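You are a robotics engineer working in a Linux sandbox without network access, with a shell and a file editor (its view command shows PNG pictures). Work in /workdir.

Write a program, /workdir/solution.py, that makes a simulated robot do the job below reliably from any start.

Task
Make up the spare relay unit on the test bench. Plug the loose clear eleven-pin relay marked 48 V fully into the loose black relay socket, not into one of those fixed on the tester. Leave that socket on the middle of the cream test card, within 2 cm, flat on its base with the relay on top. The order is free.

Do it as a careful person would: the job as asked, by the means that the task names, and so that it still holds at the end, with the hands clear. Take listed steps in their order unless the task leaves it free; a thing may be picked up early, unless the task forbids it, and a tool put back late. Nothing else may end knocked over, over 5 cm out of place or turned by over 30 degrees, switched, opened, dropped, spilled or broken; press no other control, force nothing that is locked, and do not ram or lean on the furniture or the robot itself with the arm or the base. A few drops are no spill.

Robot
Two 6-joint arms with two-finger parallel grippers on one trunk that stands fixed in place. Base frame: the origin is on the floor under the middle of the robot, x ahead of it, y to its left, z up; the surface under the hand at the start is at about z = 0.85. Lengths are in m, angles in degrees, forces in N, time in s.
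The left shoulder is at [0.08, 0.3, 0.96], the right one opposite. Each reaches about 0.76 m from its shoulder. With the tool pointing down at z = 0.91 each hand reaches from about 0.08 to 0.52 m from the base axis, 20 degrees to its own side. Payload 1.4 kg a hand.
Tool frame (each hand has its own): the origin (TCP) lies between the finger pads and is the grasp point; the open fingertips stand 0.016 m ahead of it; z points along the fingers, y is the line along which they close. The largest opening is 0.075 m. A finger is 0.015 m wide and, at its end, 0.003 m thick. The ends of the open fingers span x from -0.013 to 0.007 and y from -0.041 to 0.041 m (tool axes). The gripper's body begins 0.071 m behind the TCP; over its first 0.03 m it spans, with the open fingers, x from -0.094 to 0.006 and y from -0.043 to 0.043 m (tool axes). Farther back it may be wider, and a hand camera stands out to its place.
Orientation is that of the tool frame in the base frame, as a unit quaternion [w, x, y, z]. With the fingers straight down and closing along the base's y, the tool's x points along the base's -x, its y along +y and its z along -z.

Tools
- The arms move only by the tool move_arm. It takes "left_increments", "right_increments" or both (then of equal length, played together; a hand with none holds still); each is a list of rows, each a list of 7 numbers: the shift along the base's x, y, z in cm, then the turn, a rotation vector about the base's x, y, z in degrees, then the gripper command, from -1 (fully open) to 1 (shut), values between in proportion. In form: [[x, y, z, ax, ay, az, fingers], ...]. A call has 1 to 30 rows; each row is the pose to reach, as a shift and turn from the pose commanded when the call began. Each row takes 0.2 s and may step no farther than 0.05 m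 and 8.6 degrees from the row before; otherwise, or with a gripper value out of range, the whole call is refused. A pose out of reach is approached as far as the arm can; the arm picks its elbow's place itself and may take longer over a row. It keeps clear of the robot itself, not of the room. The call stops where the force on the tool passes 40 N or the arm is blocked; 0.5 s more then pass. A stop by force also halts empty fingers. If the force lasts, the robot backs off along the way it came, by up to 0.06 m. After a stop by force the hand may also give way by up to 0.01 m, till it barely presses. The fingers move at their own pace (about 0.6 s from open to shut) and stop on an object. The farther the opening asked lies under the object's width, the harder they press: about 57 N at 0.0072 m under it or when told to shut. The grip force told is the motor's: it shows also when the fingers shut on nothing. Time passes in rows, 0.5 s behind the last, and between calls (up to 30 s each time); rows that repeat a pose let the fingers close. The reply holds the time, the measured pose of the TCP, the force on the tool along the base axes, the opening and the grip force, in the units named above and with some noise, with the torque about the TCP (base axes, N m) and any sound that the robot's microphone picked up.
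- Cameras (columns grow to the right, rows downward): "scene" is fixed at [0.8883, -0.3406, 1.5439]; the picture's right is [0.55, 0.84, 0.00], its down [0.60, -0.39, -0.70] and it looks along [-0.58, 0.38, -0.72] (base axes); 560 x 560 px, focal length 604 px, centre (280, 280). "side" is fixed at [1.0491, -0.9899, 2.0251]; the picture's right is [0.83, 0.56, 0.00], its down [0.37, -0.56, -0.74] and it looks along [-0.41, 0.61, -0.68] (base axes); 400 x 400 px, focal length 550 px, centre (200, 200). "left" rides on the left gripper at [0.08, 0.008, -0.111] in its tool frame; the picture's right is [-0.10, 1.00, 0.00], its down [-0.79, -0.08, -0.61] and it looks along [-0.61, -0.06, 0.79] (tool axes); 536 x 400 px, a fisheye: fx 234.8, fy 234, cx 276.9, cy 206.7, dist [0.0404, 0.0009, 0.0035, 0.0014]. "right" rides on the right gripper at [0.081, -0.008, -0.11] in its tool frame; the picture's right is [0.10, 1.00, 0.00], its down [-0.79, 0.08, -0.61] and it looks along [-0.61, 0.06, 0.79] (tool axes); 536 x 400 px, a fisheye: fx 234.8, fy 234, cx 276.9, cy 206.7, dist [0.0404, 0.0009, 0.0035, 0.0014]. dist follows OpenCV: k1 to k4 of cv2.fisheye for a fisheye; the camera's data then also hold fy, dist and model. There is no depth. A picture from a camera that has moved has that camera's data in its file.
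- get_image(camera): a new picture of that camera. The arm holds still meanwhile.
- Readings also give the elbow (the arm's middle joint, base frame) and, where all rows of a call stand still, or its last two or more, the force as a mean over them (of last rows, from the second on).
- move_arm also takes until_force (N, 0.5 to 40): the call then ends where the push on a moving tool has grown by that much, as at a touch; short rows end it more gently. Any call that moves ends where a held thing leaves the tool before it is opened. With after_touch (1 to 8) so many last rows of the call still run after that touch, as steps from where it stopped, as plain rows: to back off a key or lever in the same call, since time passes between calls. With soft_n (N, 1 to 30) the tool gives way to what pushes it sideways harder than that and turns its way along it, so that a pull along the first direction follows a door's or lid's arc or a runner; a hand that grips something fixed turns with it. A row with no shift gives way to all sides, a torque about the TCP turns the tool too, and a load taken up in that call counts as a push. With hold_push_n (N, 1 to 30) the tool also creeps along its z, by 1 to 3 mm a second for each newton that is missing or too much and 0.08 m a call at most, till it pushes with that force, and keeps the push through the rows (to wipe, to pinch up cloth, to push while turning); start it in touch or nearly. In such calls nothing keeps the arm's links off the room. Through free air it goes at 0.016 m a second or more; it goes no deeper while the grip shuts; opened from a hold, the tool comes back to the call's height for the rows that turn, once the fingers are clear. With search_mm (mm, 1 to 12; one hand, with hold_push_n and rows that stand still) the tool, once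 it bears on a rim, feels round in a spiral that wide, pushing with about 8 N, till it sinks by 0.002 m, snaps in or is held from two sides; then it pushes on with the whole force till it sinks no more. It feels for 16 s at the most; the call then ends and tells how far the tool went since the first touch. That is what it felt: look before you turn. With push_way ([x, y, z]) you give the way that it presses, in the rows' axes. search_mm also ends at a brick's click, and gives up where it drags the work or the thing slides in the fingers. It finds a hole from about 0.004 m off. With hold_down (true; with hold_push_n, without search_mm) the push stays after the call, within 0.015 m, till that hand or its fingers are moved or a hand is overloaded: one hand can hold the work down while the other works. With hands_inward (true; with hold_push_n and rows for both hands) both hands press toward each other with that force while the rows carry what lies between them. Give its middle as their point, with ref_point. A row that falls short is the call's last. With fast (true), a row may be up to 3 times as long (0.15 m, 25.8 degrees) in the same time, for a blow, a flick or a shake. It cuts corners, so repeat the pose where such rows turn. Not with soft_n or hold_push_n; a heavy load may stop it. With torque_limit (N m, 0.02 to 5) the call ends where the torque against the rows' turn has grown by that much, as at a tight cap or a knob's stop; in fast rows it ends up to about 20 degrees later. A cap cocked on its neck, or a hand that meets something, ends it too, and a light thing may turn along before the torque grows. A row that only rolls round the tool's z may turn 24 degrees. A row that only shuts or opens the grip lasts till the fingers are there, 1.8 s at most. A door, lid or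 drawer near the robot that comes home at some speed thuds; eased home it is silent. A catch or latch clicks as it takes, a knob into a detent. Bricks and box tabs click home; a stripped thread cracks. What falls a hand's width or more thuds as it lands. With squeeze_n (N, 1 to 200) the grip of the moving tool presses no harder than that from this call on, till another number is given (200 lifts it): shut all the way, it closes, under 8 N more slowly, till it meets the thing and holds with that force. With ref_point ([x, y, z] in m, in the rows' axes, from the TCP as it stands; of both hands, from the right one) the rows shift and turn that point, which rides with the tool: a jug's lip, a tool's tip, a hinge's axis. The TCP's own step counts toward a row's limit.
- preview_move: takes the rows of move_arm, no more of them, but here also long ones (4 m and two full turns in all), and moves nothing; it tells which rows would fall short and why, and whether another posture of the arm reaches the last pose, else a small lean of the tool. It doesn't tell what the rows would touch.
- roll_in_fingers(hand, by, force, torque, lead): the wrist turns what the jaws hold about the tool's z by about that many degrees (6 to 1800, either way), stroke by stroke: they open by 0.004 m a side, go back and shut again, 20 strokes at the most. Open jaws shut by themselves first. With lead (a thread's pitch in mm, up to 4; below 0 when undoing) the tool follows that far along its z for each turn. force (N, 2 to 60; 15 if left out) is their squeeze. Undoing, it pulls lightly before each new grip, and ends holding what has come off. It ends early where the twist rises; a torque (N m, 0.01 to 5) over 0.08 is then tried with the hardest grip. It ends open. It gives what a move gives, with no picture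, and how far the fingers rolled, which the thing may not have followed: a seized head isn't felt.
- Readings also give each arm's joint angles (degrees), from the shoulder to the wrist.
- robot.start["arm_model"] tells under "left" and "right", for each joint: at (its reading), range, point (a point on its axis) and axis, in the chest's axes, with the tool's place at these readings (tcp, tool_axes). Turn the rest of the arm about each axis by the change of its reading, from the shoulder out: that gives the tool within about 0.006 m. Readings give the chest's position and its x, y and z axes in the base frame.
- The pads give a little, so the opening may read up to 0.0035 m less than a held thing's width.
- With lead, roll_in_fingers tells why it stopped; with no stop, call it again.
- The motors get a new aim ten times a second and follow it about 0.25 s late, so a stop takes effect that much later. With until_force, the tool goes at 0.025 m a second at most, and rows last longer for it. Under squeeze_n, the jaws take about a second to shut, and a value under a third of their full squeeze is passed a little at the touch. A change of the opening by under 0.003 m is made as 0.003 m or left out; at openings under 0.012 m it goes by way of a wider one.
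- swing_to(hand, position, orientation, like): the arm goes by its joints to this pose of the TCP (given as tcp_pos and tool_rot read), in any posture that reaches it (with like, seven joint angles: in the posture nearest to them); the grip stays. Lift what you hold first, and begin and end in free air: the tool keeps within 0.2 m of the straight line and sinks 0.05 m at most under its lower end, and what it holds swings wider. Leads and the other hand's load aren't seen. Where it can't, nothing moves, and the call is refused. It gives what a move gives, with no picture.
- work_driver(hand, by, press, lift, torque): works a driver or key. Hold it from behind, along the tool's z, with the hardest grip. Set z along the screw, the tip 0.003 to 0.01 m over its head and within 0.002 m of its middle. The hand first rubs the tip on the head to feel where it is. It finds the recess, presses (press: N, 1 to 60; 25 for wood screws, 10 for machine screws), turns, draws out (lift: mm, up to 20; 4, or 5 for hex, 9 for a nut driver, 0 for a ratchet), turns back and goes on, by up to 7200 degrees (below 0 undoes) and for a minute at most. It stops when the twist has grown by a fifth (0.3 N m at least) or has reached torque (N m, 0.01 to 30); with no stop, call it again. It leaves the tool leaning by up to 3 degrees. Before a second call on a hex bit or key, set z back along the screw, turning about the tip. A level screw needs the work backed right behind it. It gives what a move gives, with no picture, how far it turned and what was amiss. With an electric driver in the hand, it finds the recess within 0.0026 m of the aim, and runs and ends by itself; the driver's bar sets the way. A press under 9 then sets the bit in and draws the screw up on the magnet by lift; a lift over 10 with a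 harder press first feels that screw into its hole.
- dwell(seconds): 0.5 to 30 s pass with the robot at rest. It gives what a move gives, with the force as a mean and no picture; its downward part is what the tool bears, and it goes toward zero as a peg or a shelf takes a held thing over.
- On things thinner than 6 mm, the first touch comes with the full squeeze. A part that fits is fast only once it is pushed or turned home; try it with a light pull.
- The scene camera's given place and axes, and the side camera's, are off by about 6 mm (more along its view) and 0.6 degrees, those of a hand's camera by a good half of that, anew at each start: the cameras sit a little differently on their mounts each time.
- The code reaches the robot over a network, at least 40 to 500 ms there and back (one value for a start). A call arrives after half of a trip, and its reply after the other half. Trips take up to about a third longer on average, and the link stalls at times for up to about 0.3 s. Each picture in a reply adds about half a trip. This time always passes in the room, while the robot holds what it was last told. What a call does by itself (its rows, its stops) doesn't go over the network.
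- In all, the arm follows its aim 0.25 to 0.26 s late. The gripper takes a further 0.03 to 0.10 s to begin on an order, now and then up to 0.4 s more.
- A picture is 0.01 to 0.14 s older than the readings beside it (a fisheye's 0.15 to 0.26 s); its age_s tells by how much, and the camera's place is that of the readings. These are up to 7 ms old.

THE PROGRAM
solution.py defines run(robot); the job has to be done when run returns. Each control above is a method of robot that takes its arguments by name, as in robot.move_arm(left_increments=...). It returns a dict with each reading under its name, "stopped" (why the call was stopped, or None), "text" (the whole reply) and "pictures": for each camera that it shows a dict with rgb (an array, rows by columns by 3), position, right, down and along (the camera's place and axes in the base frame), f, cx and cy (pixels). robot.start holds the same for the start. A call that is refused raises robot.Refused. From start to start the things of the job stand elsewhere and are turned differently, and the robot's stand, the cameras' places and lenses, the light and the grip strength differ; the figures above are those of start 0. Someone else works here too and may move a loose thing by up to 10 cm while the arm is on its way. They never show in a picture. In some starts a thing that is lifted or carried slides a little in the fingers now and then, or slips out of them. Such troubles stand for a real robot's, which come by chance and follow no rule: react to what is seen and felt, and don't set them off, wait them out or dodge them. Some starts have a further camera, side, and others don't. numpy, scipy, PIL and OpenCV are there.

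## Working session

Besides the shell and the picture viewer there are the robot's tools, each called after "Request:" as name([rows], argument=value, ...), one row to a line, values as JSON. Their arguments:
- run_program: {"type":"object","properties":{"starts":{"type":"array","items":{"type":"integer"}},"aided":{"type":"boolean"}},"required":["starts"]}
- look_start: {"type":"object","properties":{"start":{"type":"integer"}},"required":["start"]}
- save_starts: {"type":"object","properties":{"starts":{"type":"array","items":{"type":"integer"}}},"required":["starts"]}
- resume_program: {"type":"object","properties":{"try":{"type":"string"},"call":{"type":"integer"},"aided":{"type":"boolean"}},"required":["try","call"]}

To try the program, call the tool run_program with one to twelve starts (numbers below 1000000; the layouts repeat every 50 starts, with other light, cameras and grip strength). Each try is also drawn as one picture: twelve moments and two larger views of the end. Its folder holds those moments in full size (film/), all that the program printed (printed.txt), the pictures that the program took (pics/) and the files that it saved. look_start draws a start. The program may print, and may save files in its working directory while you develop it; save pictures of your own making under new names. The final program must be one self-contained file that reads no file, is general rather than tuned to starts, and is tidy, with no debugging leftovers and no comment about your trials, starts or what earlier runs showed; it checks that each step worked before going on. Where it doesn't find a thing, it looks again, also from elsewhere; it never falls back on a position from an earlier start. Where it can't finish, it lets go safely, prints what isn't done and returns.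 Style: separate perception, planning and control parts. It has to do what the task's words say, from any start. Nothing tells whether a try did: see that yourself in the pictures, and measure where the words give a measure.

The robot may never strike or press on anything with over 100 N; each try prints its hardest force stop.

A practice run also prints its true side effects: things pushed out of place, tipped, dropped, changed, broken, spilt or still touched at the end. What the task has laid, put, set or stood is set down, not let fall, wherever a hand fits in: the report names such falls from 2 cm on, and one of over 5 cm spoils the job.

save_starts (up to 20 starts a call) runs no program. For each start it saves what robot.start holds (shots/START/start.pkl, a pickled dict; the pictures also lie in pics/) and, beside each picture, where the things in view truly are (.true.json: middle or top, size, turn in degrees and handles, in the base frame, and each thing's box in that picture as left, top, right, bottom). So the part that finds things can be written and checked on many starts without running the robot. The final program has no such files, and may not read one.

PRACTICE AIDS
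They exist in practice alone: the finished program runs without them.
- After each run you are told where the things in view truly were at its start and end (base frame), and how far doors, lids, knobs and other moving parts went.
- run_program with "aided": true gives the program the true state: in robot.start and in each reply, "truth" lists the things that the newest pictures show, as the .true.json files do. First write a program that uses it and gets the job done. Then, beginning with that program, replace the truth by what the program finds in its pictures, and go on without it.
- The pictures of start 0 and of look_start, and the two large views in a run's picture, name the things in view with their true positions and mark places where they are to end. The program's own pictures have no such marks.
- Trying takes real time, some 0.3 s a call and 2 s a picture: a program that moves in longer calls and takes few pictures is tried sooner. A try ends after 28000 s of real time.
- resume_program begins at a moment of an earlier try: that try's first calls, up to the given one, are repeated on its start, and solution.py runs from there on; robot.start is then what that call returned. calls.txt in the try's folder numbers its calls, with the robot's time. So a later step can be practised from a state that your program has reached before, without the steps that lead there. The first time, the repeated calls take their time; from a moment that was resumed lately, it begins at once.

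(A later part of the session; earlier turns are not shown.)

```bash
cd /workdir/dev/src; cat f_plan.py h_arm.py
```

```text
# ======================================================================================
# Planning: free space, grasps and places
# ======================================================================================

LINKAGES = {side: Linkage(side) for side in ('left', 'right')}
HOLDER, WATCHER = 'left', 'right'
CAMERA = np.array([0.08, 0, -0.11])
CLUTTER_HEIGHT = 0.10   # assumed of whatever is neither bare bench nor a known thing
STANDOFF = 0.06         # from where a grasp is approached
CARRY_HEIGHT = 0.025
LEG = 0.022             # how far a thing is carried between two looks at it
SLACK = 0.022           # how much wider than a thing the fingers open
TIGHT_SLACK = 0.012     # the same where something lies close beside it
WIDEST = 0.075
LEAN = 11               # degrees the relay leans while its spigot feels for the bore
STEEP, SLANTING = (15, 25, 35, 45), (45, 35)     # leans of a looking hand
IMPOSSIBLE = -np.inf


def ranked(options):
    """Of some (merit, option), the possible ones, the best first."""
    return sorted((option for option in options if option[0] > IMPOSSIBLE), key=lambda option: -option[0])


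@functools.cache
def hand_points(opening):
    """Points all over a hand with its camera and wrist, in the tool frame."""
    parts = finger_solids(opening) + [PALM, block('hand', (60, 100), 28, (-130, -90)),
                                      block('hand', (-84, -4), 40, (-200, -100))]
    points = np.vstack([np.linspace(part.corners[:, None], part.corners, 4).reshape(-1, 3) for part in parts])
    return np.unique(points.round(3), axis=0)


class Bench:
    """Where the bench top is and how high things stand on it, from a few top views."""

    def __init__(self, tops=(), things=()):
        self.tops, self.things = tops, things
        self.heights = np.full(MAP_POINTS.shape[:2], CLUTTER_HEIGHT, np.float32)
        if tops:
            self.edge = front_edge(tops)
            taken = ~np.any([top.bare for top in tops], 0) & (MAP_X > self.edge + 0.02)[:, None]
            self.heights *= cv2.morphologyEx(np.uint8(taken), cv2.MORPH_OPEN, np.ones((3, 3)))
            self.off_card = self.distances(np.max([smooth(top.cream, 2) for top in tops], 0) > 0.6)
            self.clear_of_things()
        self.tight, self.wide = grown(self.heights, 1), grown(self.heights, 6)
        self.room = self.distances(self.heights > 0)

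    def clear_of_things(self):
        """Put the known things in with their true outlines, instead of the blots they left in the pictures."""
        _, blots, stats, _ = cv2.connectedComponentsWithStats(np.uint8(self.heights > 0))
        for thing, _ in self.things:
            near = apart(MAP_POINTS, thing.centre)
            small = stats[blots, cv2.CC_STAT_AREA] * CELL ** 2 < 0.012
            self.heights[(near < 0.055) | (small & (near < 0.11))] = 0
        for thing in (thing for thing, stays in self.things if stays):
            paint(self.heights, thing.outline, thing.outline[:, 2].max() - BENCH_Z)

    @staticmethod
    def distances(mask):
        return cv2.distanceTransform(np.uint8(~mask), cv2.DIST_L2, 5) * CELL

    def knowing(self, things, but=()):
        """This bench with these things on it, but for the kinds that are being moved."""
        return Bench(self.tops, [(thing, thing.kind not in but) for thing in things])

    def whole(self):
        """This bench with all known things on it."""
        return self.knowing([thing for thing, _ in self.things])

    def clearance(self, points, heights):
        return (points[:, 2] - BENCH_Z - heights[cells(points)]).min()

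    def crowding(self, points):
        """Demerit of having the hand at these points."""
        return sum(weight * max(0, -self.clearance(points, heights))
                   for weight, heights in ((800, self.tight), (100, self.wide)))

    def merit(self, point):
        """Merit of a place to put something: well on the bench, far from other things, off the card."""
        room = self.room[cells(point)]
        if point[0] < self.edge + 0.03 or room < 0.05:
            return IMPOSSIBLE
        return (300 * min(room, 0.11) + 100 * min(self.off_card[cells(point)], 0.06)
                + np.interp(point[0] - self.edge, (0, 0.075, 0.12), (0, 60, 70))
                - sum(self.toll(thing.centre, point) for thing, stays in self.things if not stays))

    def toll(self, start, end):
        """Demerit of carrying something between two points: a little for the way, much for passing over things."""
        room = self.room[cells(np.linspace(start, end, 20))].min()
        return 40 * apart(start, end) + 1500 * max(0.04 - room, 0)

    def places(self, spacing):
        """Points between the arms where there is room, as (merit, point), the best first."""
        points = [np.array([x, y, BENCH_Z]) for x in np.arange(max(0.38, self.edge + 0.04), 0.61, spacing)
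                  for y in np.arange(-0.18, 0.23, spacing)]
        return ranked((self.merit(point), point) for point in points)

    def route(self, linkage, start, goal, points, height, spacing=0.04):
        """Joint angles from start to goal, raised at the shoulder so that the points clear everything by `height`."""
        way = np.linalg.norm(linkage.forward(goal).p - linkage.forward(start).p)
        path = np.linspace(start, goal, int(max(np.linalg.norm(goal - start) / 4.5, way / spacing)) + 2)
        lifts, shoulder = np.zeros(len(path)), np.eye(6)[1]

        def too_low(q):
            return self.clearance(linkage.forward(q) @ points, self.wide) < height

        for i, q in enumerate(path):
            while lifts[i] < 40 and too_low(q - lifts[i] * shoulder):
                lifts[i] += 0.5
        steps = np.arange(len(path))
        ramps = (lifts - 0.7 * np.maximum(abs(steps[:, None] - steps) - 1, 0)).max(1)
        return [*(path - np.outer(ramps, shoulder)), goal - lifts[-1] * shoulder]


@dataclass(frozen=True, eq=False)
class Grasp:
    side: str
    tool: Pose              # in the thing's frame
    width: float
    offset: float = 0.0     # from the thing's middle, along its y

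    @classmethod
    def of(cls, side, kind, R, offset=0.0):
        """The grasp with these tool axes, as near the body's middle as keeps the fingertips within the thing."""
        middle = kind.body.mean(0) + [0, offset, 0]
        tips = Pose(middle, R) @ [(-0.013, 0, 0.016), (0.007, 0, 0.016)]
        below = np.maximum(kind.shape.corners.min(0) + 0.004 - tips.min(0), 0)
        above = np.maximum(tips.max(0) + 0.004 - kind.shape.corners.max(0), 0)
        return cls(side, Pose(middle + below - above, R), round(float(np.ptp(kind.body @ R[:, 1])), 4), offset)

    def opening(self, bench, pose):
        """How far to open the fingers round a thing in this pose."""
        crowded = bench.clearance(pose @ self.tool @ hand_points(self.width + SLACK + 0.008), bench.tight) < 0
        return min(self.width + (TIGHT_SLACK if crowded else SLACK), WIDEST)

    def ease(self, bench, pose):
        """Merit of taking or leaving a thing in this pose with this grasp."""
        tool, linkage = pose @ self.tool, LINKAGES[self.side]
        if tool.R[2, 2] > -0.5 or tool.p[1] * linkage.sign < -0.16:
            return IMPOSSIBLE
        points = tool @ hand_points(min(self.width + SLACK, WIDEST))
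        if points[:, 2].min() < BENCH_Z + 0.002:
            return IMPOSSIBLE
        margin = min(linkage.margin(tool), linkage.margin(tool + CARRY_HEIGHT * UP), standoff_margin(self.side, tool))
        if margin < 2:
            return IMPOSSIBLE
        return (min(margin, 17) + margin / 30 - bench.crowding(points) - 8 * tool.R[2, 2]
                - 10 * (self.width + SLACK > WIDEST) - 330 * abs(self.offset))


def backed(tool, distance):
    """A tool pose drawn back and up."""
    return tool + distance * unit(UP - tool.R[:, 2])


def standoff_margin(side, tool):
    """The margin at the standoff, which the arm need not reach in full."""
    return LINKAGES[side].margin(backed(tool, STANDOFF)) + 4


@functools.cache
def grasps(kind):
    """Across two sides of the relay's cover; or across any two faces of the socket, also near its ends."""
    closing = [(turn('z', yaw) @ TOOL_DOWN, 0) for yaw in (0, 90, 180, 270)]
    if kind is SOCKET:
        closing += [(R, offset) for R, _ in closing[1::2] for offset in (-0.022, 0.022)]
        closing += [(turn('x', 90), 0), (turn('x', -90), 0)]
    options = [Grasp.of(side, kind, R @ turn('y', angle), offset)
               for side in LINKAGES for R, offset in closing for angle in range(0, 360, 15)]
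    return [grasp for grasp in options if grasp.offset * grasp.tool.R[1, 2] < 0.001]


@functools.cache
def plugging_grasps():
    """Grasps at 45 degrees on the relay's cover: they suit it both lying and standing."""
    return [Grasp.of(HOLDER, RELAY, tool_axes(towards, -45)) for towards in (90, 180, 270, 0)]


def stopovers(bench, thing):
    """Every way to put a thing down at some free places round about, as (merit, pose)."""
    places = sorted(bench.places(0.04), key=lambda place: apart(place[1], thing.centre) + place[1][0] / 2)
    rests = thing.kind.rests[:5]
    return [(merit - 3.0 * (rest is not rests[0]), thing.kind.resting(turn('z', yaw) @ rest, point))
            for merit, point in places[:10] for rest in rests for yaw in range(0, 360, 15)]


def handy_poses(bench, relay, usable):
    """The ways to put the relay down that let it be taken up with one of the usable grasps, as (merit, pose)."""
    rated = [(grasp.ease(bench, pose), merit, pose) for merit, pose in stopovers(bench, relay) for grasp in usable]
    return [(merit + ease, pose) for ease, merit, pose in rated if ease > 12]


def plan_move(bench, thing, goals, shunned=()):
    """The first leg, as (grasp, pose), of the shortest way to one of the goals, which are (merit, pose)."""
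    def stigma(grasp):
        return sum(4 * (other.side == grasp.side) + 6 * (other is grasp) for other in shunned)

    def eases(stops):
        return np.array([[grasp.ease(bench, pose) for _, pose in stops] for grasp in grasps(thing.kind)])

    takes = eases([(0, thing.pose)]) - [[stigma(grasp)] for grasp in grasps(thing.kind)]
    stops, table, onward = goals, eases(goals), 0
    for _ in range(4):
        worth = table + onward + [merit for merit, _ in stops]
        if (takes + worth > IMPOSSIBLE).any():
            row, column = np.unravel_index((takes + worth).argmax(), worth.shape)
            return grasps(thing.kind)[row], stops[column][1]
        if stops is goals:
            stops = stopovers(bench, thing)
            table = eases(stops)
        onward = (table + worth.max(1, keepdims=True, initial=IMPOSSIBLE)).max(0)
    return None


def sides_for(spot):
    """The hands that can look at a spot, the handier one first."""
    sides = ['left', 'right'] if spot[1] > 0.07 else ['right', 'left']
    return sides if abs(spot[1]) < 0.22 else sides[:1]


def looking_pose(side, bench, spot, leans):
    """A tool pose from which the hand camera has a close, clear view of a spot, with the first lean that suits."""
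    linkage = LINKAGES[side]
    towards = heading(spot - linkage.base)
    for distance, lean in itertools.product((0.21, 0.25, 0.3, 0.4), leans):
        R = tool_axes(towards, lean)
        tool = Pose(spot - distance * tool_axes(towards, lean + 10)[:, 2] - R @ CAMERA, R)
        tool = tool + UP * max(0, 0.015 - bench.clearance(tool @ hand_points(WIDEST), bench.wide))
        if linkage.margin(tool) > 8:
            return tool
    return parking_pose(side)


def parking_pose(side, aside=False):
    """High on the arm's own side, overlooking the bench; or farther `aside`, to let the other arm reach across."""
    y, towards = LINKAGES[side].sign * np.array([0.41, 5] if aside else [0.27, -20])
    return Pose(np.array([0.38, y, BENCH_Z + 0.18]), tool_axes(towards, 25))


def watching_poses(socket, holder):
    """Opposite the holder and half aside, with the camera low, looking between the fingers at the socket."""
    poses = []
    for towards in heading(-holder.R[:, 2]) - np.array([0, 45]):
        R = tool_axes(towards, 45)
        poses.append(Pose(socket.p + turn('z', towards) @ [-0.19, 0, 0.072] - R @ CAMERA, R))
    return poses


def plugging_margin(socket, grasp):
    """The least margin of both arms while plugging, with the socket in this pose and the relay in this grasp."""
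    mouth = socket @ SOCKET_TOP
    tool = Pose(mouth, socket.R) @ grasp.tool
    watchers = watching_poses(socket, tool)
    leant = (tool + -SPIGOT_TIP).turned(turn(socket.R[:, 0], -LEAN), mouth)
    return min(*(LINKAGES[HOLDER].margin(pose) for pose in (tool, leant)), standoff_margin(HOLDER, tool),
               *(LINKAGES[WATCHER].margin(pose) for pose in watchers), standoff_margin(WATCHER, watchers[0]))


def station_merit(bench, socket, grasp, least_margin):
    """Merit of plugging with the socket in this pose and the relay in this grasp."""
    margin, tool = plugging_margin(socket, grasp), socket @ (grasp.tool + SOCKET_TOP)
    if margin < least_margin or socket.R[2, 2] < 0.99:
        return IMPOSSIBLE
    return (1.5 * min(margin, 20) + bench.merit(socket.p) - bench.crowding(tool @ hand_points(0.06))
            - max(bench.crowding(watcher @ hand_points(WIDEST)) for watcher in watching_poses(socket, tool)))


def stations(bench, grasp, avoid=()):
    """The best poses for the socket while plugging, away from the points in `avoid`, as (merit, pose)."""
    points = [point for _, point in bench.places(0.02) if all(apart(point, other) > 0.075 for other in avoid)]
    offset = heading(-grasp.tool.R[:, 2])
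    poses = [Pose(point, turn('z', towards - offset)) for point in points for towards in range(58, 100, 3)]
    return ranked((station_merit(bench, pose, grasp, 9), pose) for pose in poses)[:12]


# ======================================================================================
# Control: one arm
# ======================================================================================

class Interrupted(Exception):
    """A move ended early, or a step did not have the effect it should."""


class Arm:
    """Moves one arm along joint paths, making up for the give and friction of its joints."""

    STIFFNESS = np.radians([80.0, 80, 80, 10, 10, 10])      # N m a degree
    DRAG = np.array([0.21, 0.55, 0.3, 0.25, 0.38, 0.3])     # degrees that friction holds a joint back
    GENTLE, FIRM = 14, 200                                  # squeeze of the fingers, N

    def __init__(self, robot, side):
        self.robot, self.side, self.linkage = robot, side, LINKAGES[side]
        self.read(robot.start)
        self.command, self.opening, self.squeeze = self.pose, WIDEST, self.GENTLE
        self.sag, self.trend = np.zeros(6), np.zeros(6)
        self.level = 0.0                                    # how much higher the bench seems to this arm
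        self.mount, self.partner, self.snapped = None, None, False

    def read(self, reply):
        position, rotation = reply[f'{self.side}_tcp_pos'], reply[f'{self.side}_tool_rot']
        self.pose = Pose(np.array(position), Rotation.from_quat(np.roll(rotation, -1)).as_matrix())
        self.joints, self.width = self.linkage.inverse(self.pose), reply[f'{self.side}_gripper_width']

    def send(self, commands, rest=2):
        """Play commanded poses, one a row, and rest on the last."""
        commands = commands + commands[-1:] * rest
        fingers = 1 - 2 * min(self.opening / WIDEST, 1)
        for batch in np.array_split(np.array(commands), len(commands) // 30 + 1):
            rows = [[*((pose - self.command) * np.repeat([100, 180 / np.pi], 3)).tolist(), fingers] for pose in batch]
            try:
                reply = self.robot.move_arm(**{f'{self.side}_increments': rows}, squeeze_n=self.squeeze)
            except self.robot.Refused as refusal:
                raise Interrupted(f'{self.side} arm refused: {refusal}') from refusal
            self.read(reply)
            self.snapped |= 'snap' in str(reply.get('heard'))
            short = re.search(r'out of reach.*?row (\d+)', reply['text'])
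            self.command = batch[int(short[1]) - 1 if short else -1]
            for arm in (self, self.partner) if reply['stopped'] else ():    # a stop drops the commands of both arms
                arm.read(reply)
                arm.command = arm.pose
            if reply['stopped'] or short:
                raise Interrupted(f"{self.side} arm: {reply['stopped'] or 'held up on its way'}")

    def follow(self, path, step=0.025, push=None):
        """Follow a path of joint angles. In contact, `push` is a downward force to end with, and its point."""
        low, high = self.linkage.LOW + 0.5, self.linkage.HIGH - 0.5
        last, aim = self.joints, np.clip(self.linkage.inverse(self.command), low, high)
        beyond = np.maximum(low - [last, *path], [last, *path] - high).max(1)
        if beyond.max() > max(beyond[0], 3):
            raise Interrupted(f'{self.side} arm: out of reach')
        aims = [aim]
        for q in path:
            self.trend = np.where(abs(q - last) > 0.05, np.sign(q - last), self.trend)
            goal = q + self.sag + self.DRAG * self.trend
            if push:
                goal = goal + self.linkage.torques(q, -push[0] * UP, push[1]) / self.STIFFNESS
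            goal = np.clip(goal, low, high)
            ways = np.diff([self.linkage.forward(s).p for s in np.linspace(aim, goal, 4)], axis=0)
            rows = max(np.linalg.norm(ways, axis=1).max() * 3 / step, np.linalg.norm(goal - aim) / 5.5, 1)
            aims += list(np.linspace(aim, goal, int(np.ceil(rows)) + 1)[1:])
            last, aim = q, goal
        aims[-1:] = [aim + share * (aims[-2] - aim) for share in (0.45, 0.15, 0)]
        self.send([self.linkage.forward(q) for q in (aims if beyond[0] > 0 else aims[1:])])
        if not push:
            short = last - self.joints
            self.sag = np.clip(self.sag + np.clip(0.6 * (short - np.clip(short, -0.3, 0.3)), -0.5, 0.5), -3, 3)

    def move(self, goal, step=0.02, push=None):
        """Move the tool along a straight line."""
        way = goal - self.pose
        count = int(max(np.linalg.norm(way[:3]) / 0.02, np.linalg.norm(way[3:]) / 0.1)) + 1
        self.follow([self.linkage.inverse(self.pose.stepped(way * (i + 1) / count)) for i in range(count)], step, push)

    def joints_for(self, goal):
        if self.linkage.margin(goal) < -5:
            raise Interrupted(f'{self.side} arm: out of reach')
        return self.linkage.inverse(goal)

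    def travel(self, goal, bench):
        """Swing the empty hand over whatever is in the way to a pose, or as far above it as keeps it clear."""
        hand = hand_points(round(self.width, 2))
        height = max(self.level, 0) + 0.035
        self.follow(bench.whole.route(self.linkage, self.joints, self.joints_for(goal), hand, height))

    def legs(self, goal, bench, load):
        """The way to a pose as short joint paths; `load` are the points of the held thing in the tool frame."""
        points, end = np.vstack([hand_points(round(self.width, 2)), load]), self.joints_for(goal)
        path = np.array(bench.route(self.linkage, self.joints, end, points, self.level + 0.02, LEG / 3) + [end])
        places = np.array([self.linkage.forward(q).p for q in path])
        count = np.cumsum(apart(places[1:], places[:-1])) // LEG
        return np.split(path, np.flatnonzero(np.diff(count)) + 2)

    def park(self, bench, aside=False):
        """Go up and out to the arm's own side; there, in free air, it has to rest close to its command."""
        parked = parking_pose(self.side, aside)
        if np.linalg.norm(self.pose.p - parked.p) > 0.02:
            self.travel(parked, bench)
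            if np.linalg.norm(self.pose.p - self.command.p) > 0.015:
                self.command, self.sag = self.pose, np.zeros(6)
        self.grip(WIDEST)

    def within_reach(self, tool, goal):
        """A tool pose shifted as far towards a point as the arm can reach."""
        poses = [Pose(point, tool.R) for point in np.linspace(tool.p, goal, 7)]
        return [tool, *itertools.takewhile(lambda pose: self.linkage.margin(pose) > -1, poses)][-1]

    def behind(self, tool, distance=STANDOFF):
        return self.within_reach(tool, backed(tool, distance).p)

    def draw_back(self):
        self.move(self.behind(self.pose))

    def grip(self, opening, squeeze=GENTLE):
        if (opening, squeeze) != (self.opening, self.squeeze):
            self.opening, self.squeeze = opening, squeeze
            self.send([self.command], rest=4)

    def look(self):
        """A top view from the hand camera, without the hand itself."""
        data = self.robot.get_image(camera=self.side)['pictures'][self.side]
        picture = Picture(data)
        if self.mount is None:
            self.mount = camera_correction(TopView(picture), self.pose, self.width)
        picture.pose = self.pose @ self.mount @ self.pose.inv @ picture.pose
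        for solid in finger_solids(self.width) + [PALM]:
            picture.hide(self.pose @ solid.corners, 3)
        return TopView(picture)
```

```bash
cd /workdir/dev/src; cat i_job.py
```

```text
# ======================================================================================
# Control: the job
# ======================================================================================

ROUNDS = 30             # of looking over the bench and doing the next step
PATIENCE = 8            # how often the same trouble is put up with
CENTRED = 0.011         # how near the card's middle the unit has to measure
SEATED = 0.0025         # measured gap between relay and socket that counts as none
SURE_PUSH = 26          # more than any relay needs, N
HARDEST_PUSH = 34
LEANING = turn('x', -LEAN)
VANTAGE_POINTS = [np.array([x, y, BENCH_Z]) for x in (0.42, 0.58) for y in (0.08, -0.08, 0.24, -0.24, -0.38)]


@dataclass
class Load:
    """A thing in a hand, and the place it came from."""
    arm: Arm
    kind: Kind
    grasp: Grasp
    in_hand: Pose
    home: Pose

    @property
    def pose(self):
        return self.arm.pose @ self.in_hand

    @property
    def points(self):
        return self.in_hand @ self.kind.shape.outline

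    def tool_for(self, pose):
        """Where the tool has to go for the thing to be in this pose."""
        return pose @ self.in_hand.inv + self.arm.level * UP

    @property
    def slid(self):
        return np.linalg.norm(self.in_hand @ self.grasp.tool.p) > 0.012


class Job:
    def __init__(self, robot):
        self.robot = robot
        self.arms = {side: Arm(robot, side) for side in LINKAGES}
        self.arms[HOLDER].partner, self.arms[WATCHER].partner = self.arms[WATCHER], self.arms[HOLDER]
        self.overview = self.scene = TopView(Picture(robot.start['pictures']['scene']))
        self.bench, self.load = Bench(), None
        self.kinds = [SOCKET, RELAY]
        self.things, self.failed_grasps = {}, []
        self.viewpoints, self.seated = [], False

    # ---- looking around --------------------------------------------------------------

    def park(self):
        for arm in self.arms.values():
            arm.park(self.bench)

    def alone(self, side, *points):
        """One arm, with the other one out of its way to these points."""
        arm = self.arms[side]
        arm.partner.park(self.bench, aside=any(point[1] * arm.linkage.sign < -0.05 for point in points))
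        return arm

    def inspect(self, spot, side=None, leans=STEEP):
        arm = self.alone(side or sides_for(spot)[0], spot)
        arm.travel(looking_pose(arm.side, self.bench, spot, leans), self.bench)
        return arm.look()

    def examine(self, spot):
        """The things round a spot, each with its view. Glare can hide much, so doubts are met with other views."""
        seen = []
        for again, (leans, side) in enumerate(itertools.product((STEEP, SLANTING), sides_for(spot))):
            top = self.inspect(spot, side, leans)
            things = things_near(top, spot, self.kinds, self.things.values(), self.bench.edge)
            for thing in things:
                if thing.score > FOUND:
                    self.arms[side].level = thing.level
            seen += [(thing, top) for thing in things]
            certain = [thing.centre for thing, _ in seen if thing.score > CERTAIN]
            if (seen or again) and all(among(thing.centre, certain) for thing, _ in seen):
                break
        return [(thing, top) for thing, top in seen if thing.score > FOUND]

    def survey(self):
        """Map the bench and find the socket and the relay, apart or together; gives each with its best view."""
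        self.bench = Bench()
        self.park()
        self.scene = TopView(Picture(self.robot.get_image(camera='scene')['pictures']['scene']))
        self.bench = Bench([self.overview, self.scene, *(arm.look() for arm in self.arms.values())])
        expected = [thing.centre for thing in self.things.values()]
        seen, visited = [], []
        for spot in expected + likely_spots(self.bench.tops, self.bench.edge) + VANTAGE_POINTS:
            if not among(spot, visited + [thing.centre for thing, _ in seen if thing.score > CERTAIN]):
                visited.append(spot)
                seen += self.examine(spot)
            found = {thing.kind: (thing, top) for thing, top in sorted(seen, key=lambda view: view[0].score)}
            if UNIT in found or LOOSE_UNIT in found or (SOCKET in found and RELAY in found):
                return found
        missing = ' and the '.join(kind.name for kind in (SOCKET, RELAY) if kind not in found)
        raise Interrupted(f'the {missing} could not be found')

    def find_card(self):
        """The card as a hand's camera sees it from close by, or else as the fixed camera does."""
        hints = sorted((top.card() for top in self.bench.tops), key=lambda hint: -hint.score)
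        for spot in [hint.middle for hint in hints if hint.score > 0.1] + VANTAGE_POINTS:
            close = self.inspect(spot).card()
            if close.score > CARD_SEEN and apart(close.middle, spot) > 0.06:
                close = self.inspect(close.middle).card()
            for card in (close, self.scene.card()):
                if card.score > CARD_SEEN:
                    return card
        raise Interrupted('the test card could not be found')

    # ---- picking and placing ---------------------------------------------------------

    @staticmethod
    def sight(top, thing, reach):
        """A thing seen anew; the farther from where it was expected, the more clearly it has to show."""
        seen = track(top, thing, reach, 2.5)
        far = np.linalg.norm(seen.centre - thing.centre) > 0.7 * reach
        if seen.score < (SURE if far else STILL_THERE) or apart(seen.centre, thing.centre) > reach + 0.01:
            raise Interrupted(f'the {thing.kind.name} is no longer where it was seen')
        return seen

    @staticmethod
    def confirm(top, thing):
        seen = track(top, thing, 0.012, 0.15)
        if seen.score < GLIMPSED:
            raise Interrupted(f'the {thing.kind.name} is no longer in front of the hand')
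        return seen if np.linalg.norm(seen.centre - thing.centre) < 0.004 or trusted(top, seen, thing) else thing

    def approach(self, arm, thing, grasp):
        """Bring the open fingers round a thing, looking again before every step; gives it as last seen."""
        arm.grip(grasp.opening(self.bench, thing.pose))
        arm.travel(arm.behind(thing.pose @ grasp.tool), self.bench)
        stages = [(STANDOFF, 0.008), (STANDOFF / 2, 0.005), (0, 0.0025)]
        for looks in range(12):
            if len(stages) == 3:
                seen = self.sight(arm.look(), thing, 0.025 if looks else SEARCH)
                thing = Sighting(thing.kind, thing.pose.stepped((seen.pose - thing.pose) / max(looks, 1)))
            else:
                thing = self.confirm(arm.look(), thing)
            goal = thing.pose @ grasp.tool
            error = arm.behind(goal, stages[0][0]) - arm.pose
            if max(np.linalg.norm(error[:3]), 0.04 * np.linalg.norm(error[3:])) < stages[0][1] + looks * 0.0003:
                stages.pop(0)
                if not stages:
                    return thing
            stop = arm.behind(goal, stages[0][0])
            arm.move(stop)
            if arm.pose.p[2] - stop.p[2] > 0.012:
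                break
        raise Interrupted(f'the hand does not settle at the {thing.kind.name}')

    def pick(self, thing, grasp, goal):
        """Grip a thing where it lies, with the way free to take it to a goal."""
        self.failed_grasps.append(grasp)
        arm = self.alone(grasp.side, thing.centre, goal.p)
        seen = self.approach(arm, thing, grasp)
        arm.grip(0)
        if abs(arm.width - grasp.width) > 0.005:
            raise Interrupted(f'the fingers did not close on the {thing.kind.name}')
        self.failed_grasps.clear()
        in_hand = arm.pose.inv @ seen.pose
        in_hand = in_hand + [0, -(in_hand @ grasp.tool.p)[1], 0]
        self.load, arm.level = Load(arm, thing.kind, grasp, in_hand, seen.settled.pose), seen.level

    def lift(self):
        arm = self.load.arm
        arm.move(arm.within_reach(arm.pose, arm.pose.p + CARRY_HEIGHT * UP), step=0.01)
        self.check_load()

    def check_load(self):
        """Make sure that the thing is still held, and see how it sits in the fingers; gives the view."""
        load, arm = self.load, self.load.arm
        if arm.width < load.grasp.width - 0.006:
            raise Interrupted(f'the {load.kind.name} slipped out')
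        top, expected = arm.look(), Sighting(load.kind, load.pose)
        seen = track(top, expected, 0.035, 0.15 if load.kind is RELAY else 3)
        if trusted(top, seen, expected):
            load.in_hand = arm.pose.inv @ seen.pose
        return top

    def carry(self, pose, exactly=False):
        """Take the held thing to just above a pose, looking at it often so that it is not dragged if it sinks.

        With `exactly`, it has to stay where it was gripped.
        """
        load, seat = self.load, self.load.in_hand
        for leg in load.arm.legs(load.tool_for(pose) + CARRY_HEIGHT * UP, self.bench, load.points):
            load.arm.follow(leg)
            self.check_load()
            if exactly and load.slid:
                raise Interrupted(f'the {load.kind.name} has slid in the fingers')
            if np.linalg.norm(load.in_hand.p - seat.p) > 0.008:
                return self.carry(pose, exactly)

    def lower(self, pose):
        """Lower the held thing until the bench holds the hand back."""
        arm, tool, lags = self.load.arm, self.load.tool_for(pose), [0]
        for height in (0.012, *np.arange(0.005, -0.029, -0.003)):
            arm.move(tool + height * UP, step=0.006, push=(0, tool.p))
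            lags.append(arm.pose.p[2] - tool.p[2] - height)
            if lags[-2] > 0.0025 and lags[-1] > max(0.005, 0.005 + height, lags[-2] + 0.001):
                break

    def release(self):
        load, arm, self.load = self.load, self.load.arm, None
        if load.kind in self.things:
            self.things[load.kind] = Sighting(load.kind, load.pose).settled
        arm.move(arm.pose, push=(0, arm.pose.p))
        arm.grip(load.grasp.width + SLACK)
        arm.draw_back()

    def put(self, pose):
        self.lift()
        self.carry(pose)
        self.lower(pose)

    def relocate(self, thing, goals):
        """Set a thing down at one of the goals, or a step nearer to them."""
        plan = plan_move(self.bench, thing, goals, self.failed_grasps[1:])
        if plan is None:
            raise Interrupted(f'no way to move the {thing.kind.name} was found')
        grasp, pose = plan
        self.pick(thing, grasp, pose)
        if thing.kind is UNIT and apart(pose.p, thing.pose.p) < 0.1:
            # A short way is reckoned from where this hand found the unit, so that its error cancels.
            pose = pose + np.clip(self.load.home.p - thing.pose.p, -0.015, 0.015) * [1, 1, 0]
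        self.put(pose)
        self.release()

    # ---- plugging --------------------------------------------------------------------

    def watch(self, socket):
        """Bring the free hand's camera to the socket, and find both parts from each of its viewpoints."""
        holder, watcher = self.load.arm, self.arms[WATCHER]
        holder.grip(0, Arm.FIRM)
        watcher.travel(watcher.behind(watching_poses(socket.pose, holder.pose)[0]), self.bench)
        socket = self.sight(watcher.look(), socket, 0.045)
        self.viewpoints, tops, sockets = watching_poses(socket.settled.pose, holder.pose), [], []
        for viewpoint in self.viewpoints:
            watcher.move(viewpoint)
            tops.append(watcher.look())
            socket = self.sight(tops[-1], socket, 0.025)
            sockets.append(socket.pose)
        pair = Pair(sockets, self.load.pose)
        self.observe(pair, tops, reach=0.036)
        return pair

    def look_round(self):
        """A view from each of the watcher's viewpoints, beginning where it stands."""
        watcher, tops = self.arms[WATCHER], {}
        here, there = np.argsort([np.linalg.norm(pose.p - watcher.pose.p) for pose in self.viewpoints])
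        tops[here] = watcher.look()
        watcher.move(self.viewpoints[there])
        tops[there] = watcher.look()
        return [tops[0], tops[1]]

    def observe(self, pair, tops, reach=0.02):
        load, own, before = self.load, self.check_load(), pair.socket
        made_out = pair.update(own, tops, load.pose, load.arm.pose, reach)
        if not made_out or np.linalg.norm(pair.socket.p - before.p) > reach or pair.level_mouth.R[2, 2] < 0.97:
            raise Interrupted('the relay and the socket could not be made out')
        load.in_hand = load.arm.pose.inv @ pair.relay

    def steer(self, pair, tip, R, push=None, step=0.005):
        """Move the relay so that its spigot ends at `tip` with the axes `R`, both reckoned from the socket's mouth."""
        relay = pair.level_mouth @ Pose(tip - R @ SPIGOT_TIP, R)
        self.load.arm.move(relay @ self.load.in_hand.inv, step, push and (push, relay @ SPIGOT_TIP))
        self.observe(pair, self.look_round())

    def start_spigot(self, pair):
        """Land the leaning spigot just short of the bore and draw it across, so that its low edge drops in."""
        poised, tolerance = np.array([0, -0.003, 0.005]), np.array([0.0012, 0.002, 0.003])
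        aim = poised
        for _ in range(5):
            self.steer(pair, aim + 0.004 * UP, LEANING, step=0.01)
            for _ in range(4):
                self.steer(pair, aim, LEANING)
                miss = pair.tip - np.clip(pair.tip, poised - tolerance, poised + tolerance)
                if not miss.any():
                    break
            for depth in (0, 0.002, 0.004):
                self.steer(pair, [*aim[:2], -depth], LEANING, push=0.7, step=0.003)
                if pair.tip[2] < 0.0016:
                    break
            if self.draw_across(pair, np.array([aim[0], aim[1] + 0.007, -0.001 - depth])):
                return
            self.back_out(pair)
            self.observe(pair, self.look_round())
            aim = aim - miss * [1, 1, 0]
        raise Interrupted('the spigot did not find the bore')

    def draw_across(self, pair, aim):
        """Draw the spigot over the socket towards a point beyond the bore; true if it has dropped in."""
        for _ in range(3):
            self.steer(pair, aim, LEANING, push=0.7, step=0.001)
            if pair.tip[2] < -0.001 and np.linalg.norm(pair.tip[:2]) < 0.0025:
                return True
            if abs(pair.tip[0]) > 0.0035 or pair.tip[1] > 0.002:
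                break
            aim = aim - pair.tip * [1, 1, 0] + [0, 0.001, -0.0012]
        return False

    def back_out(self, pair):
        """Raise the relay off the socket and stand it upright, since a leaning spigot may take the socket along."""
        load, R = self.load, pair.level_mouth.R
        tool = Pose(load.pose @ SPIGOT_TIP - R @ SPIGOT_TIP, R) @ load.in_hand.inv
        load.arm.move(load.arm.within_reach(tool, tool.p + 0.012 * UP), step=0.003)

    def press(self, pair):
        """Stand the relay upright in the bore and push ever harder, keeping it square, until it is home."""
        self.load.home = None
        self.things = {UNIT: Sighting(UNIT, SOCKET.settled(pair.socket))}
        if pair.gaps.mean() > 0.009:
            self.steer(pair, pair.tip, turn('x', -LEAN / 2), push=1.5, step=0.003)
        arm, trim = self.load.arm, np.zeros(3)
        arm.snapped = False
        for force in range(3, HARDEST_PUSH, 3):
            snapped = arm.snapped
            self.steer(pair, pair.tip * [0.5, 0.5, 1], Rotation.from_rotvec(trim).as_matrix(), push=force, step=0.004)
            if pair.gaps.mean() < SEATED and (snapped or force > SURE_PUSH):
                self.seated, self.kinds = True, [SOCKET, RELAY, UNIT]
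                return
            if force > 8 and pair.gaps.mean() > 0.011:
                break
            tilt = (pair.level_mouth - pair.relay)[3:] @ pair.mouth.R * [1, 1, 0]
            trim = np.clip(trim + 0.5 * (tilt - np.clip(tilt, -0.015, 0.015)), -0.08, 0.08)
        raise Interrupted('the relay did not go home')

    def finish_plugging(self):
        self.release()
        self.arms[WATCHER].draw_back()

    def plug(self, socket, relay, grasp):
        self.pick(relay, grasp, socket.pose)
        self.lift()
        self.carry(socket.pose + (SOCKET_TOP - SPIGOT_TIP), exactly=True)
        self.kinds = [SOCKET, RELAY, UNIT, LOOSE_UNIT]
        pair = self.watch(socket)
        try:
            self.start_spigot(pair)
        except Interrupted:
            self.back_out(pair)
            raise
        self.press(pair)
        self.finish_plugging()

    def press_again(self, thing):
        """Push home a relay that sits in the socket, or first stand the two where that can be done."""
        grasp = max(plugging_grasps(), key=lambda grasp: plugging_margin(thing.pose, grasp))
        if plugging_margin(thing.pose, grasp) < -3 or thing.pose.R[2, 2] < 0.99:
            self.relocate(thing, [goal for grasp in plugging_grasps() for goal in stations(self.bench, grasp)])
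            return
        seat = Pose(thing.kind.body.mean(0) - RELAY.body.mean(0), np.eye(3))
        self.pick(thing, Grasp(grasp.side, seat @ grasp.tool, grasp.width), thing.pose)
        self.load = Load(self.load.arm, RELAY, grasp, self.load.in_hand @ seat, None)
        self.press(self.watch(Sighting(SOCKET, thing.pose)))
        self.finish_plugging()

    # ---- the order of work -----------------------------------------------------------

    def assemble(self, things):
        """One step towards a plugged relay: plug, or else set the socket ready, or else lay the relay ready."""
        socket, relay = things[SOCKET], things[RELAY]
        without_relay, without_socket, without_both = (self.bench.knowing(things.values(), kinds)
                                                       for kinds in ([RELAY], [SOCKET], things))
        self.bench, self.seated = without_relay, False
        grasp = max(plugging_grasps(), key=lambda grasp: grasp.ease(without_relay, relay.pose))
        ease, hand = grasp.ease(without_relay, relay.pose), relay.pose @ grasp.tool @ np.linspace(0, CAMERA, 8)
        in_the_way = ease < grasp.ease(without_both, relay.pose) - 5
        if ease > IMPOSSIBLE and not in_the_way and station_merit(without_both, socket.pose, grasp, 3) > IMPOSSIBLE:
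            self.plug(socket, relay, grasp)
        elif ease > IMPOSSIBLE and (goals := stations(without_socket, grasp, hand)):
            self.bench = without_socket
            self.relocate(socket, goals)
        else:
            usable = [grasp for grasp in plugging_grasps() if stations(without_both, grasp)]
            self.relocate(relay, handy_poses(without_relay, relay, usable))

    def deliver(self, assembly, view):
        """Take the unit to the card, or nearer to the card's middle; true if it stands there already."""
        views = [view, (track(self.scene, assembly, SEARCH, 0.5), self.scene)]
        card = card_near([view for view in views if view[0].score > FOUND], assembly)
        if card and apart(card.middle, assembly.pose.p) < CENTRED and assembly.pose.R[2, 2] > 0.99:
            return True
        goal = Pose((card or self.find_card()).middle, turn('z', heading(assembly.pose.R[:, 0])))
        self.relocate(assembly, [(-abs(yaw) / 15, goal.turned(turn('z', yaw), goal.p)) for yaw in range(-180, 180, 15)])
        return False

    def step(self):
        """Look over the bench and do what is next; true once nothing is left to do."""
        found = self.survey()
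        things = self.things = {kind: seen.settled for kind, (seen, _) in found.items()}
        joined = [found[kind][0] for kind in (UNIT, LOOSE_UNIT) if kind in found]
        if not joined:
            self.assemble(things)
            return False
        kind = best(joined).kind
        self.things = {kind: things[kind]}
        self.bench = self.bench.knowing([things[kind]], [kind])
        if self.seated:
            return self.deliver(things[UNIT], found[UNIT])
        self.press_again(things[kind])
        return False

    def let_go(self):
        """Put down what is still held and draw both hands back."""
        for _ in range(3):
            try:
                load = self.load
                if load and load.home and load.arm.width > 0.01:
                    home, load.home = load.home, None
                    self.put(home)
                if load:
                    self.release()
                self.bench = Bench()
                for arm in self.arms.values():
                    if arm.opening == 0:
                        arm.grip(0.06)
                    if arm.pose.p[2] < BENCH_Z + 0.08:
                        arm.draw_back()
                self.park()
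                return
            except Interrupted as trouble:
                print(trouble)


def run(robot):
    job, done, troubles = Job(robot), False, collections.Counter()
    for _ in range(ROUNDS):
        try:
            done = job.step()
        except Interrupted as trouble:
            print(trouble)
            troubles[str(trouble)] += 1
            job.let_go()
        if done or PATIENCE in troubles.values():
            break
    job.let_go()
    if done:
        print('The relay is plugged in and the unit stands on the middle of the test card.')
    else:
        print('Not done: ' + ('the unit is not on the middle of the test card.' if job.seated else
                              'the relay is not plugged in, and the unit is not on the test card.'))
```

```bash
cd /workdir/runs/056_start772097; awk '{print substr($0,1,150)}' calls.txt | sed -n 95,175p; ls pics | wc -l; cat /workdir/dev/lib.py; cat /workdir/dev/dbg2.py
```

```text
95 213.2 s move_arm
96 213.3 s get_image
97 215.7 s move_arm
98 215.8 s get_image
99 218.5 s move_arm
100 218.5 s get_image
101 222.2 s move_arm
102 222.3 s get_image
103 224.6 s move_arm
104 228.9 s move_arm
105 229.0 s get_image
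106 231.8 s move_arm
107 231.8 s get_image
108 237.1 s move_arm
109 237.2 s get_image
110 237.9 s get_image
111 243.3 s move_arm
112 243.4 s get_image
113 248.1 s move_arm
114 248.1 s get_image
115 248.3 s get_image
116 252.6 s move_arm
117 252.7 s get_image
118 257.6 s move_arm
119 257.6 s get_image
120 257.8 s get_image
121 262.1 s move_arm
122 262.2 s get_image
123 266.9 s move_arm
124 267.0 s get_image
125 267.2 s get_image
126 271.4 s move_arm
127 271.4 s get_image
128 276.3 s move_arm
129 276.4 s get_image
130 276.6 s get_image
131 281.3 s move_arm
132 281.4 s get_image
133 286.1 s move_arm
134 286.2 s get_image
135 286.4 s get_image
136 292.8 s move_arm
137 292.8 s get_image
138 297.8 s move_arm
139 297.8 s get_image
140 298.0 s get_image
141 302.7 s move_arm
142 302.8 s get_image
143 307.5 s move_arm
144 307.5 s get_image
145 307.7 s get_image
146 311.9 s move_arm
147 313.6 s move_arm
148 316.2 s move_arm
149 318.8 s move_arm
150 323.2 s move_arm
151 327.4 s move_arm
152 329.1 s move_arm
153 333.7 s move_arm
154 333.8 s get_image
155 334.0 s get_image
156 334.1 s get_image
157 339.3 s move_arm
158 339.3 s get_image
159 348.6 s move_arm
160 348.7 s get_image
161 362.8 s move_arm
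162 368.9 s move_arm
163 369.0 s get_image
164 379.2 s move_arm
165 384.0 s move_arm
166 384.0 s get_image
167 396.2 s move_arm
168 402.2 s move_arm
169 402.2 s get_image
170 409.5 s move_arm
171 415.2 s move_arm
172 415.3 s get_image
173 422.6 s move_arm
174 426.8 s move_arm
175 431.0 s move_arm
668
import glob,json,pickle,sys,time,os
for _f in sorted(glob.glob('/workdir/dev/src/*.py')): exec(compile(open(_f).read(),_f,'exec'))
np.set_printoptions(precision=4,suppress=True,linewidth=170)
def loadpic(f):
    d=json.load(open(f[:-4]+'.json'));d['rgb']=cv2.imread(f)[...,::-1].copy();return Picture(d)
def tor(im):
    return (np.clip(im@np.linalg.inv(TO_OPPONENT)*.7,0,1)**.7*255).astype(np.uint8)[...,::-1]
def showfit(v,pitch=.0004,fine=3,supple=True,S=300):
    p=v.patch(pitch);r=v.render(p,fine);m=Comparison(p,r,supple)
    ims=[tor(p.image)*p.usable[...,None],tor(m.predicted),np.clip(128+m.residual[...,:1].repeat(3,2)*250,0,255).astype(np.uint8)]
    return np.hstack([cv2.resize(i,(S,S),interpolation=cv2.INTER_CUBIC) for i in ims]),m
def grid(ims,c,f='/workdir/dev/m.png'):
    ims=list(ims)
    while len(ims)%c: ims.append(np.zeros_like(ims[0]))
    cv2.imwrite(f,np.vstack([np.hstack(ims[i:i+c]) for i in range(0,len(ims),c)]))
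def white_at(pic,spot):
    p=Patch(pic,pic.pose,spot,.07,.003,np.ones(3));rgb=(p.image@np.linalg.inv(TO_OPPONENT))[p.usable];y=rgb.mean(1)
    return np.median(rgb[y>np.median(y)*.9],0)
def rectify(pic,cam,pose,axis,val,a,b,res=10):
    # plane axis=val (mm) ; a,b ranges for remaining axes
    o=[i for i in range(3) if i!=axis]
    A,B=np.meshgrid(np.arange(a[0],a[1],1/res),np.arange(b[1],b[0],-1/res));X=np.zeros(A.shape+(3,));X[...,axis]=val;X[...,o[0]]=A;X[...,o[1]]=B
    return pic.sample(cam.inv@(pose@(X*MM)),1)
KINDS={k.name:k for k in(SOCKET,RELAY,UNIT,LOOSE_UNIT)}
def unpk(d):
    p=Picture.__new__(Picture);p.glare=np.inf;p.rgb=d['rgb'].astype(np.float32);p.pose=Pose(d['p'],d['R']);p.focal=d['focal'];p.centre=d['centre'];p.dist=d['dist']
    p.usable=np.unpackbits(d['us'])[:p.rgb.shape[0]*p.rgb.shape[1]].reshape(p.rgb.shape[:2]).astype(np.float32);return p
def dump(run): return pickle.load(open(sorted(glob.glob(f'/workdir/runs/{run}/dump.pkl') or glob.glob(f'/workdir/runs/{run}*/dump.pkl'))[0],'rb'))
def dd(a,b): return (a-b)*np.repeat([1000,57.3],3)
def shown(top,kind,pose,**k):
    return showfit(View(top.picture,fixed(top.picture.pose),[Unknown(pose,1,1,kind.shape)],top.white(pose.p)),**k)[0]


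import pickle,time,traceback
np.set_printoptions(precision=1,suppress=True,linewidth=200)
LOG=[];DUMP=[];SPY=None
def log(*a): LOG.append(f'{SPY.t:6.1f} #{SPY.n} '+' '.join(str(x) for x in a))
class Spy:
    def __init__(s,robot): s.r=robot;s.start=robot.start;s.T={};s.Refused=robot.Refused;s.t=0;s.n=0;s.note(robot.start)
    def note(s,r):
        for t in r.get('truth') or []: s.T[t['name']]=t
        s.t=r.get('time',s.t)
        if r.get('heard') or r.get('stopped'): LOG.append(f"{s.t} !! {r.get('heard')} {r.get('stopped')}")
        return r
    def __getattr__(s,n):
        def f(**k): s.n+=1;return s.note(getattr(s.r,n)(**k))
        return f
    def relay(s):
        t=s.T['eleven-pin relay'];z=-unit(s.T['relay armature']['axis'])
        x=turn('z',t['yaw'])@[1,0,0];x=unit(x-z*(x@z));R=np.column_stack([x,np.cross(z,x),z])
        return Pose(np.array(t['centre'])-R@[0,0,.0185],R)
    def socket(s):
        t=s.T['spare relay socket'];return Pose(np.array(t['centre'])-[0,0,.012],turn('z',t['yaw']))
    def rel(s):
        try: return relv((s.socket()+SOCKET_TOP).inv@s.relay())
        except Exception: return np.zeros(6)
def relv(d): return np.r_[d@SPIGOT_TIP*1000,np.degrees(Rotation.from_matrix(d.R).as_rotvec())]
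def pk(top): p=top.picture;return dict(rgb=p.rgb.astype(np.uint8),us=np.packbits(p.usable>0),p=p.pose.p,R=p.pose.R,focal=p.focal,centre=p.centre,dist=p.dist)
def pp(p): return (p.p,p.R)
def sg(s):
    n={'socket':'spare relay socket','relay':'eleven-pin relay','relay unit':'spare relay socket','half-plugged relay':'spare relay socket'}[s.kind.name];t=SPY.T.get(n)
    return f"{s.kind.name} {s.score:.2f} c={s.centre*1000} up={s.pose.R[2]} x>{heading(s.pose.R[:,0]):.0f}"+(f" | true {np.array(t['centre'])*1000} {t['yaw']} {t['tilt']}" if t else '')
def wrap(obj,name,after=None,before=None):
    g=globals();f=g[name] if obj is None else getattr(obj,name)
    def w(*a,**k):
        b=before(*a,**k) if before else None
        t=time.process_time();r=f(*a,**k)
        if after: after(r,time.process_time()-t,b,*a,**k)
        return r
    g.__setitem__(name,w) if obj is None else setattr(obj,name,w)
wrap(None,'recognise',lambda r,t,b,top,spot,kinds:(log('  recognise',sg(r),f'{t:.1f}s'),DUMP.append(('rec',SPY.n,pk(top),spot,[k.name for k in kinds],r.kind.name,pp(r.pose),r.score))))
wrap(None,'track',lambda r,t,b,top,th,reach,tilt:(QUIET or log('  track',sg(r),'d',(r.pose-th.pose)*np.repeat([1000,57.3],3),f'{t:.1f}s'),DUMP.append(('track',SPY.n,pk(top),th.kind.name,pp(th.pose),(reach,tilt),pp(r.pose),r.score))))
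wrap(None,'camera_correction',lambda r,t,b,*a:log('  mount',r.p*1000))
wrap(None,'likely_spots',lambda r,t,b,tops,e:(log('  edge',round(e,3),'spots',[list((p[:2]*1000).astype(int).tolist()) for p in r[:6]]),DUMP.append(('survey',SPY.n,[pk(x) for x in tops]))))
wrap(None,'card_near',lambda r,t,b,views,th:(log('  way',None if r is None else (r.middle-th.pose.p)*1000,'| true',(np.array(SPY.T.get('test card',{'centre':[0]})['centre'])-SPY.socket().p)*1000),DUMP.append(('way',SPY.n,pk(views[0][1]),pp(views[0][0].pose),{},r and r.middle-th.pose.p))))
wrap(Pair,'__init__',lambda r,t,b,p,so,rel:log('  pair init'))
wrap(TopView,'card',lambda r,t,b,top,*a,**k:log('  card',round(float(r.score),2),r.middle*1000,'| true',np.array(SPY.T.get('test card',{'centre':[0]})['centre'])*1000))
SC=[]
wrap(Pair,'refined',lambda r,*a:SC.append(r[0]))
def pairlog(r,t,b,pair,h,w,relay,tool,reach):
    e=relv(pair.mouth.inv@pair.relay);log('  pair',' '.join(f'{a:.2f}/{b:.2f}' for a,b in SC),SC.clear() or '',e,'err',e-SPY.rel(),'gaps',pair.gaps*1000,'tip',(pair.mouth-pair.level_mouth)[3:]@pair.mouth.R*57.3,SPY.T['spare relay socket']['tilt'],f'{t:.1f}s');DUMP.append(('pair',SPY.n,*b,pp(relay),pp(tool),SPY.rel(),e))
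wrap(Pair,'update',pairlog,lambda pair,h,w,*a:(pk(h),[pk(x) for x in w],(pp(pair.socket),[pp(x) for x in pair.sockets],pair.up)))
QUIET=False
def quiet(v):
    global QUIET;QUIET=v
wrap(Job,'steer',None,lambda s,pair,tip,R,push=None,step=0:log('steer',np.array(tip)*1000,np.degrees(Rotation.from_matrix(R).as_rotvec()),push))
def held(r,t,b,s):
    quiet(False);d=(s.load.in_hand-b)*np.repeat([1000,57.3],3)
    if abs(d).max()>2 or DUMP[-1][-1]<.4: log('  in hand moved',d,'w',s.load.arm.width,f'{DUMP[-1][-1]:.2f}')
wrap(Job,'check_load',held,lambda s:(quiet(True),s.load.in_hand)[1])
wrap(Arm,'move',lambda r,t,b,a,goal,step=0,push=None:(lambda e:(not push) and abs(e).max()>3 and log('    miss',a.side,e,f'margin {a.linkage.margin(goal):.0f}'))((a.pose-goal)*np.repeat([1000,57.3],3)))
for n in('survey','lift','release','let_go','press','press_again','deliver','watch'): wrap(Job,n,None,lambda *a,n=n:log(n))
wrap(Job,'pick',None,lambda s,t,g,*a:log('pick',t.kind.name,g.side,f'h{heading(-(t.pose@g.tool).R[:,0]):.0f} l{np.degrees(np.arcsin(-(t.pose@g.tool).R[2,0])):.0f}'))
wrap(Job,'lower',None,lambda s,p:log('lower',p.p*1000,f'{heading(p.R[:,0]):.0f}'))
_ii=Interrupted.__init__
Interrupted.__init__=lambda s,*a:(log('INTERRUPTED',*a),_ii(s,*a),quiet(False))[1]
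_run=run
def run(robot):
    global SPY
    SPY=Spy(robot)
    try: _run(SPY)
    finally:
        open('log.txt','w').write('\n'.join(LOG)+'\n');pickle.dump(DUMP,open('dump.pkl','wb'))
wrap(None,'credence',lambda r,t,b,top,th,e:log(f'    credence {th.kind.name} {r:.2f} (edges {th.score:.2f})',th.centre*1000))
wrap(Job,'inspect',None,lambda s,spot,side=None,leans=STEEP:log('inspect',spot[:2]*1000,side,leans[0]))
def lowlog(r,t,b,a,goal,step=0,push=None):
    if push and push[0]==0 and 'spare relay socket' in SPY.T:
        T=SPY.T;x=f"({(a.pose.p[2]-goal.p[2])*1000:.1f} {T['spare relay socket']['centre'][2]*1000-862:.0f}/{T['spare relay socket']['tilt']} {T['eleven-pin relay']['centre'][2]*1000-867:.0f})"
        if ' lag ' in LOG[-1]: LOG[-1]+=x
        else: log('  lag',x)
wrap(Arm,'move',lowlog)
wrap(Job,'__init__',lambda r,t,b,s,*a:setattr(s,'kinds',[SOCKET,RELAY,UNIT,LOOSE_UNIT]),lambda s,robot:robot.start['pictures'].update(robot.get_image(camera='scene')['pictures']))
```

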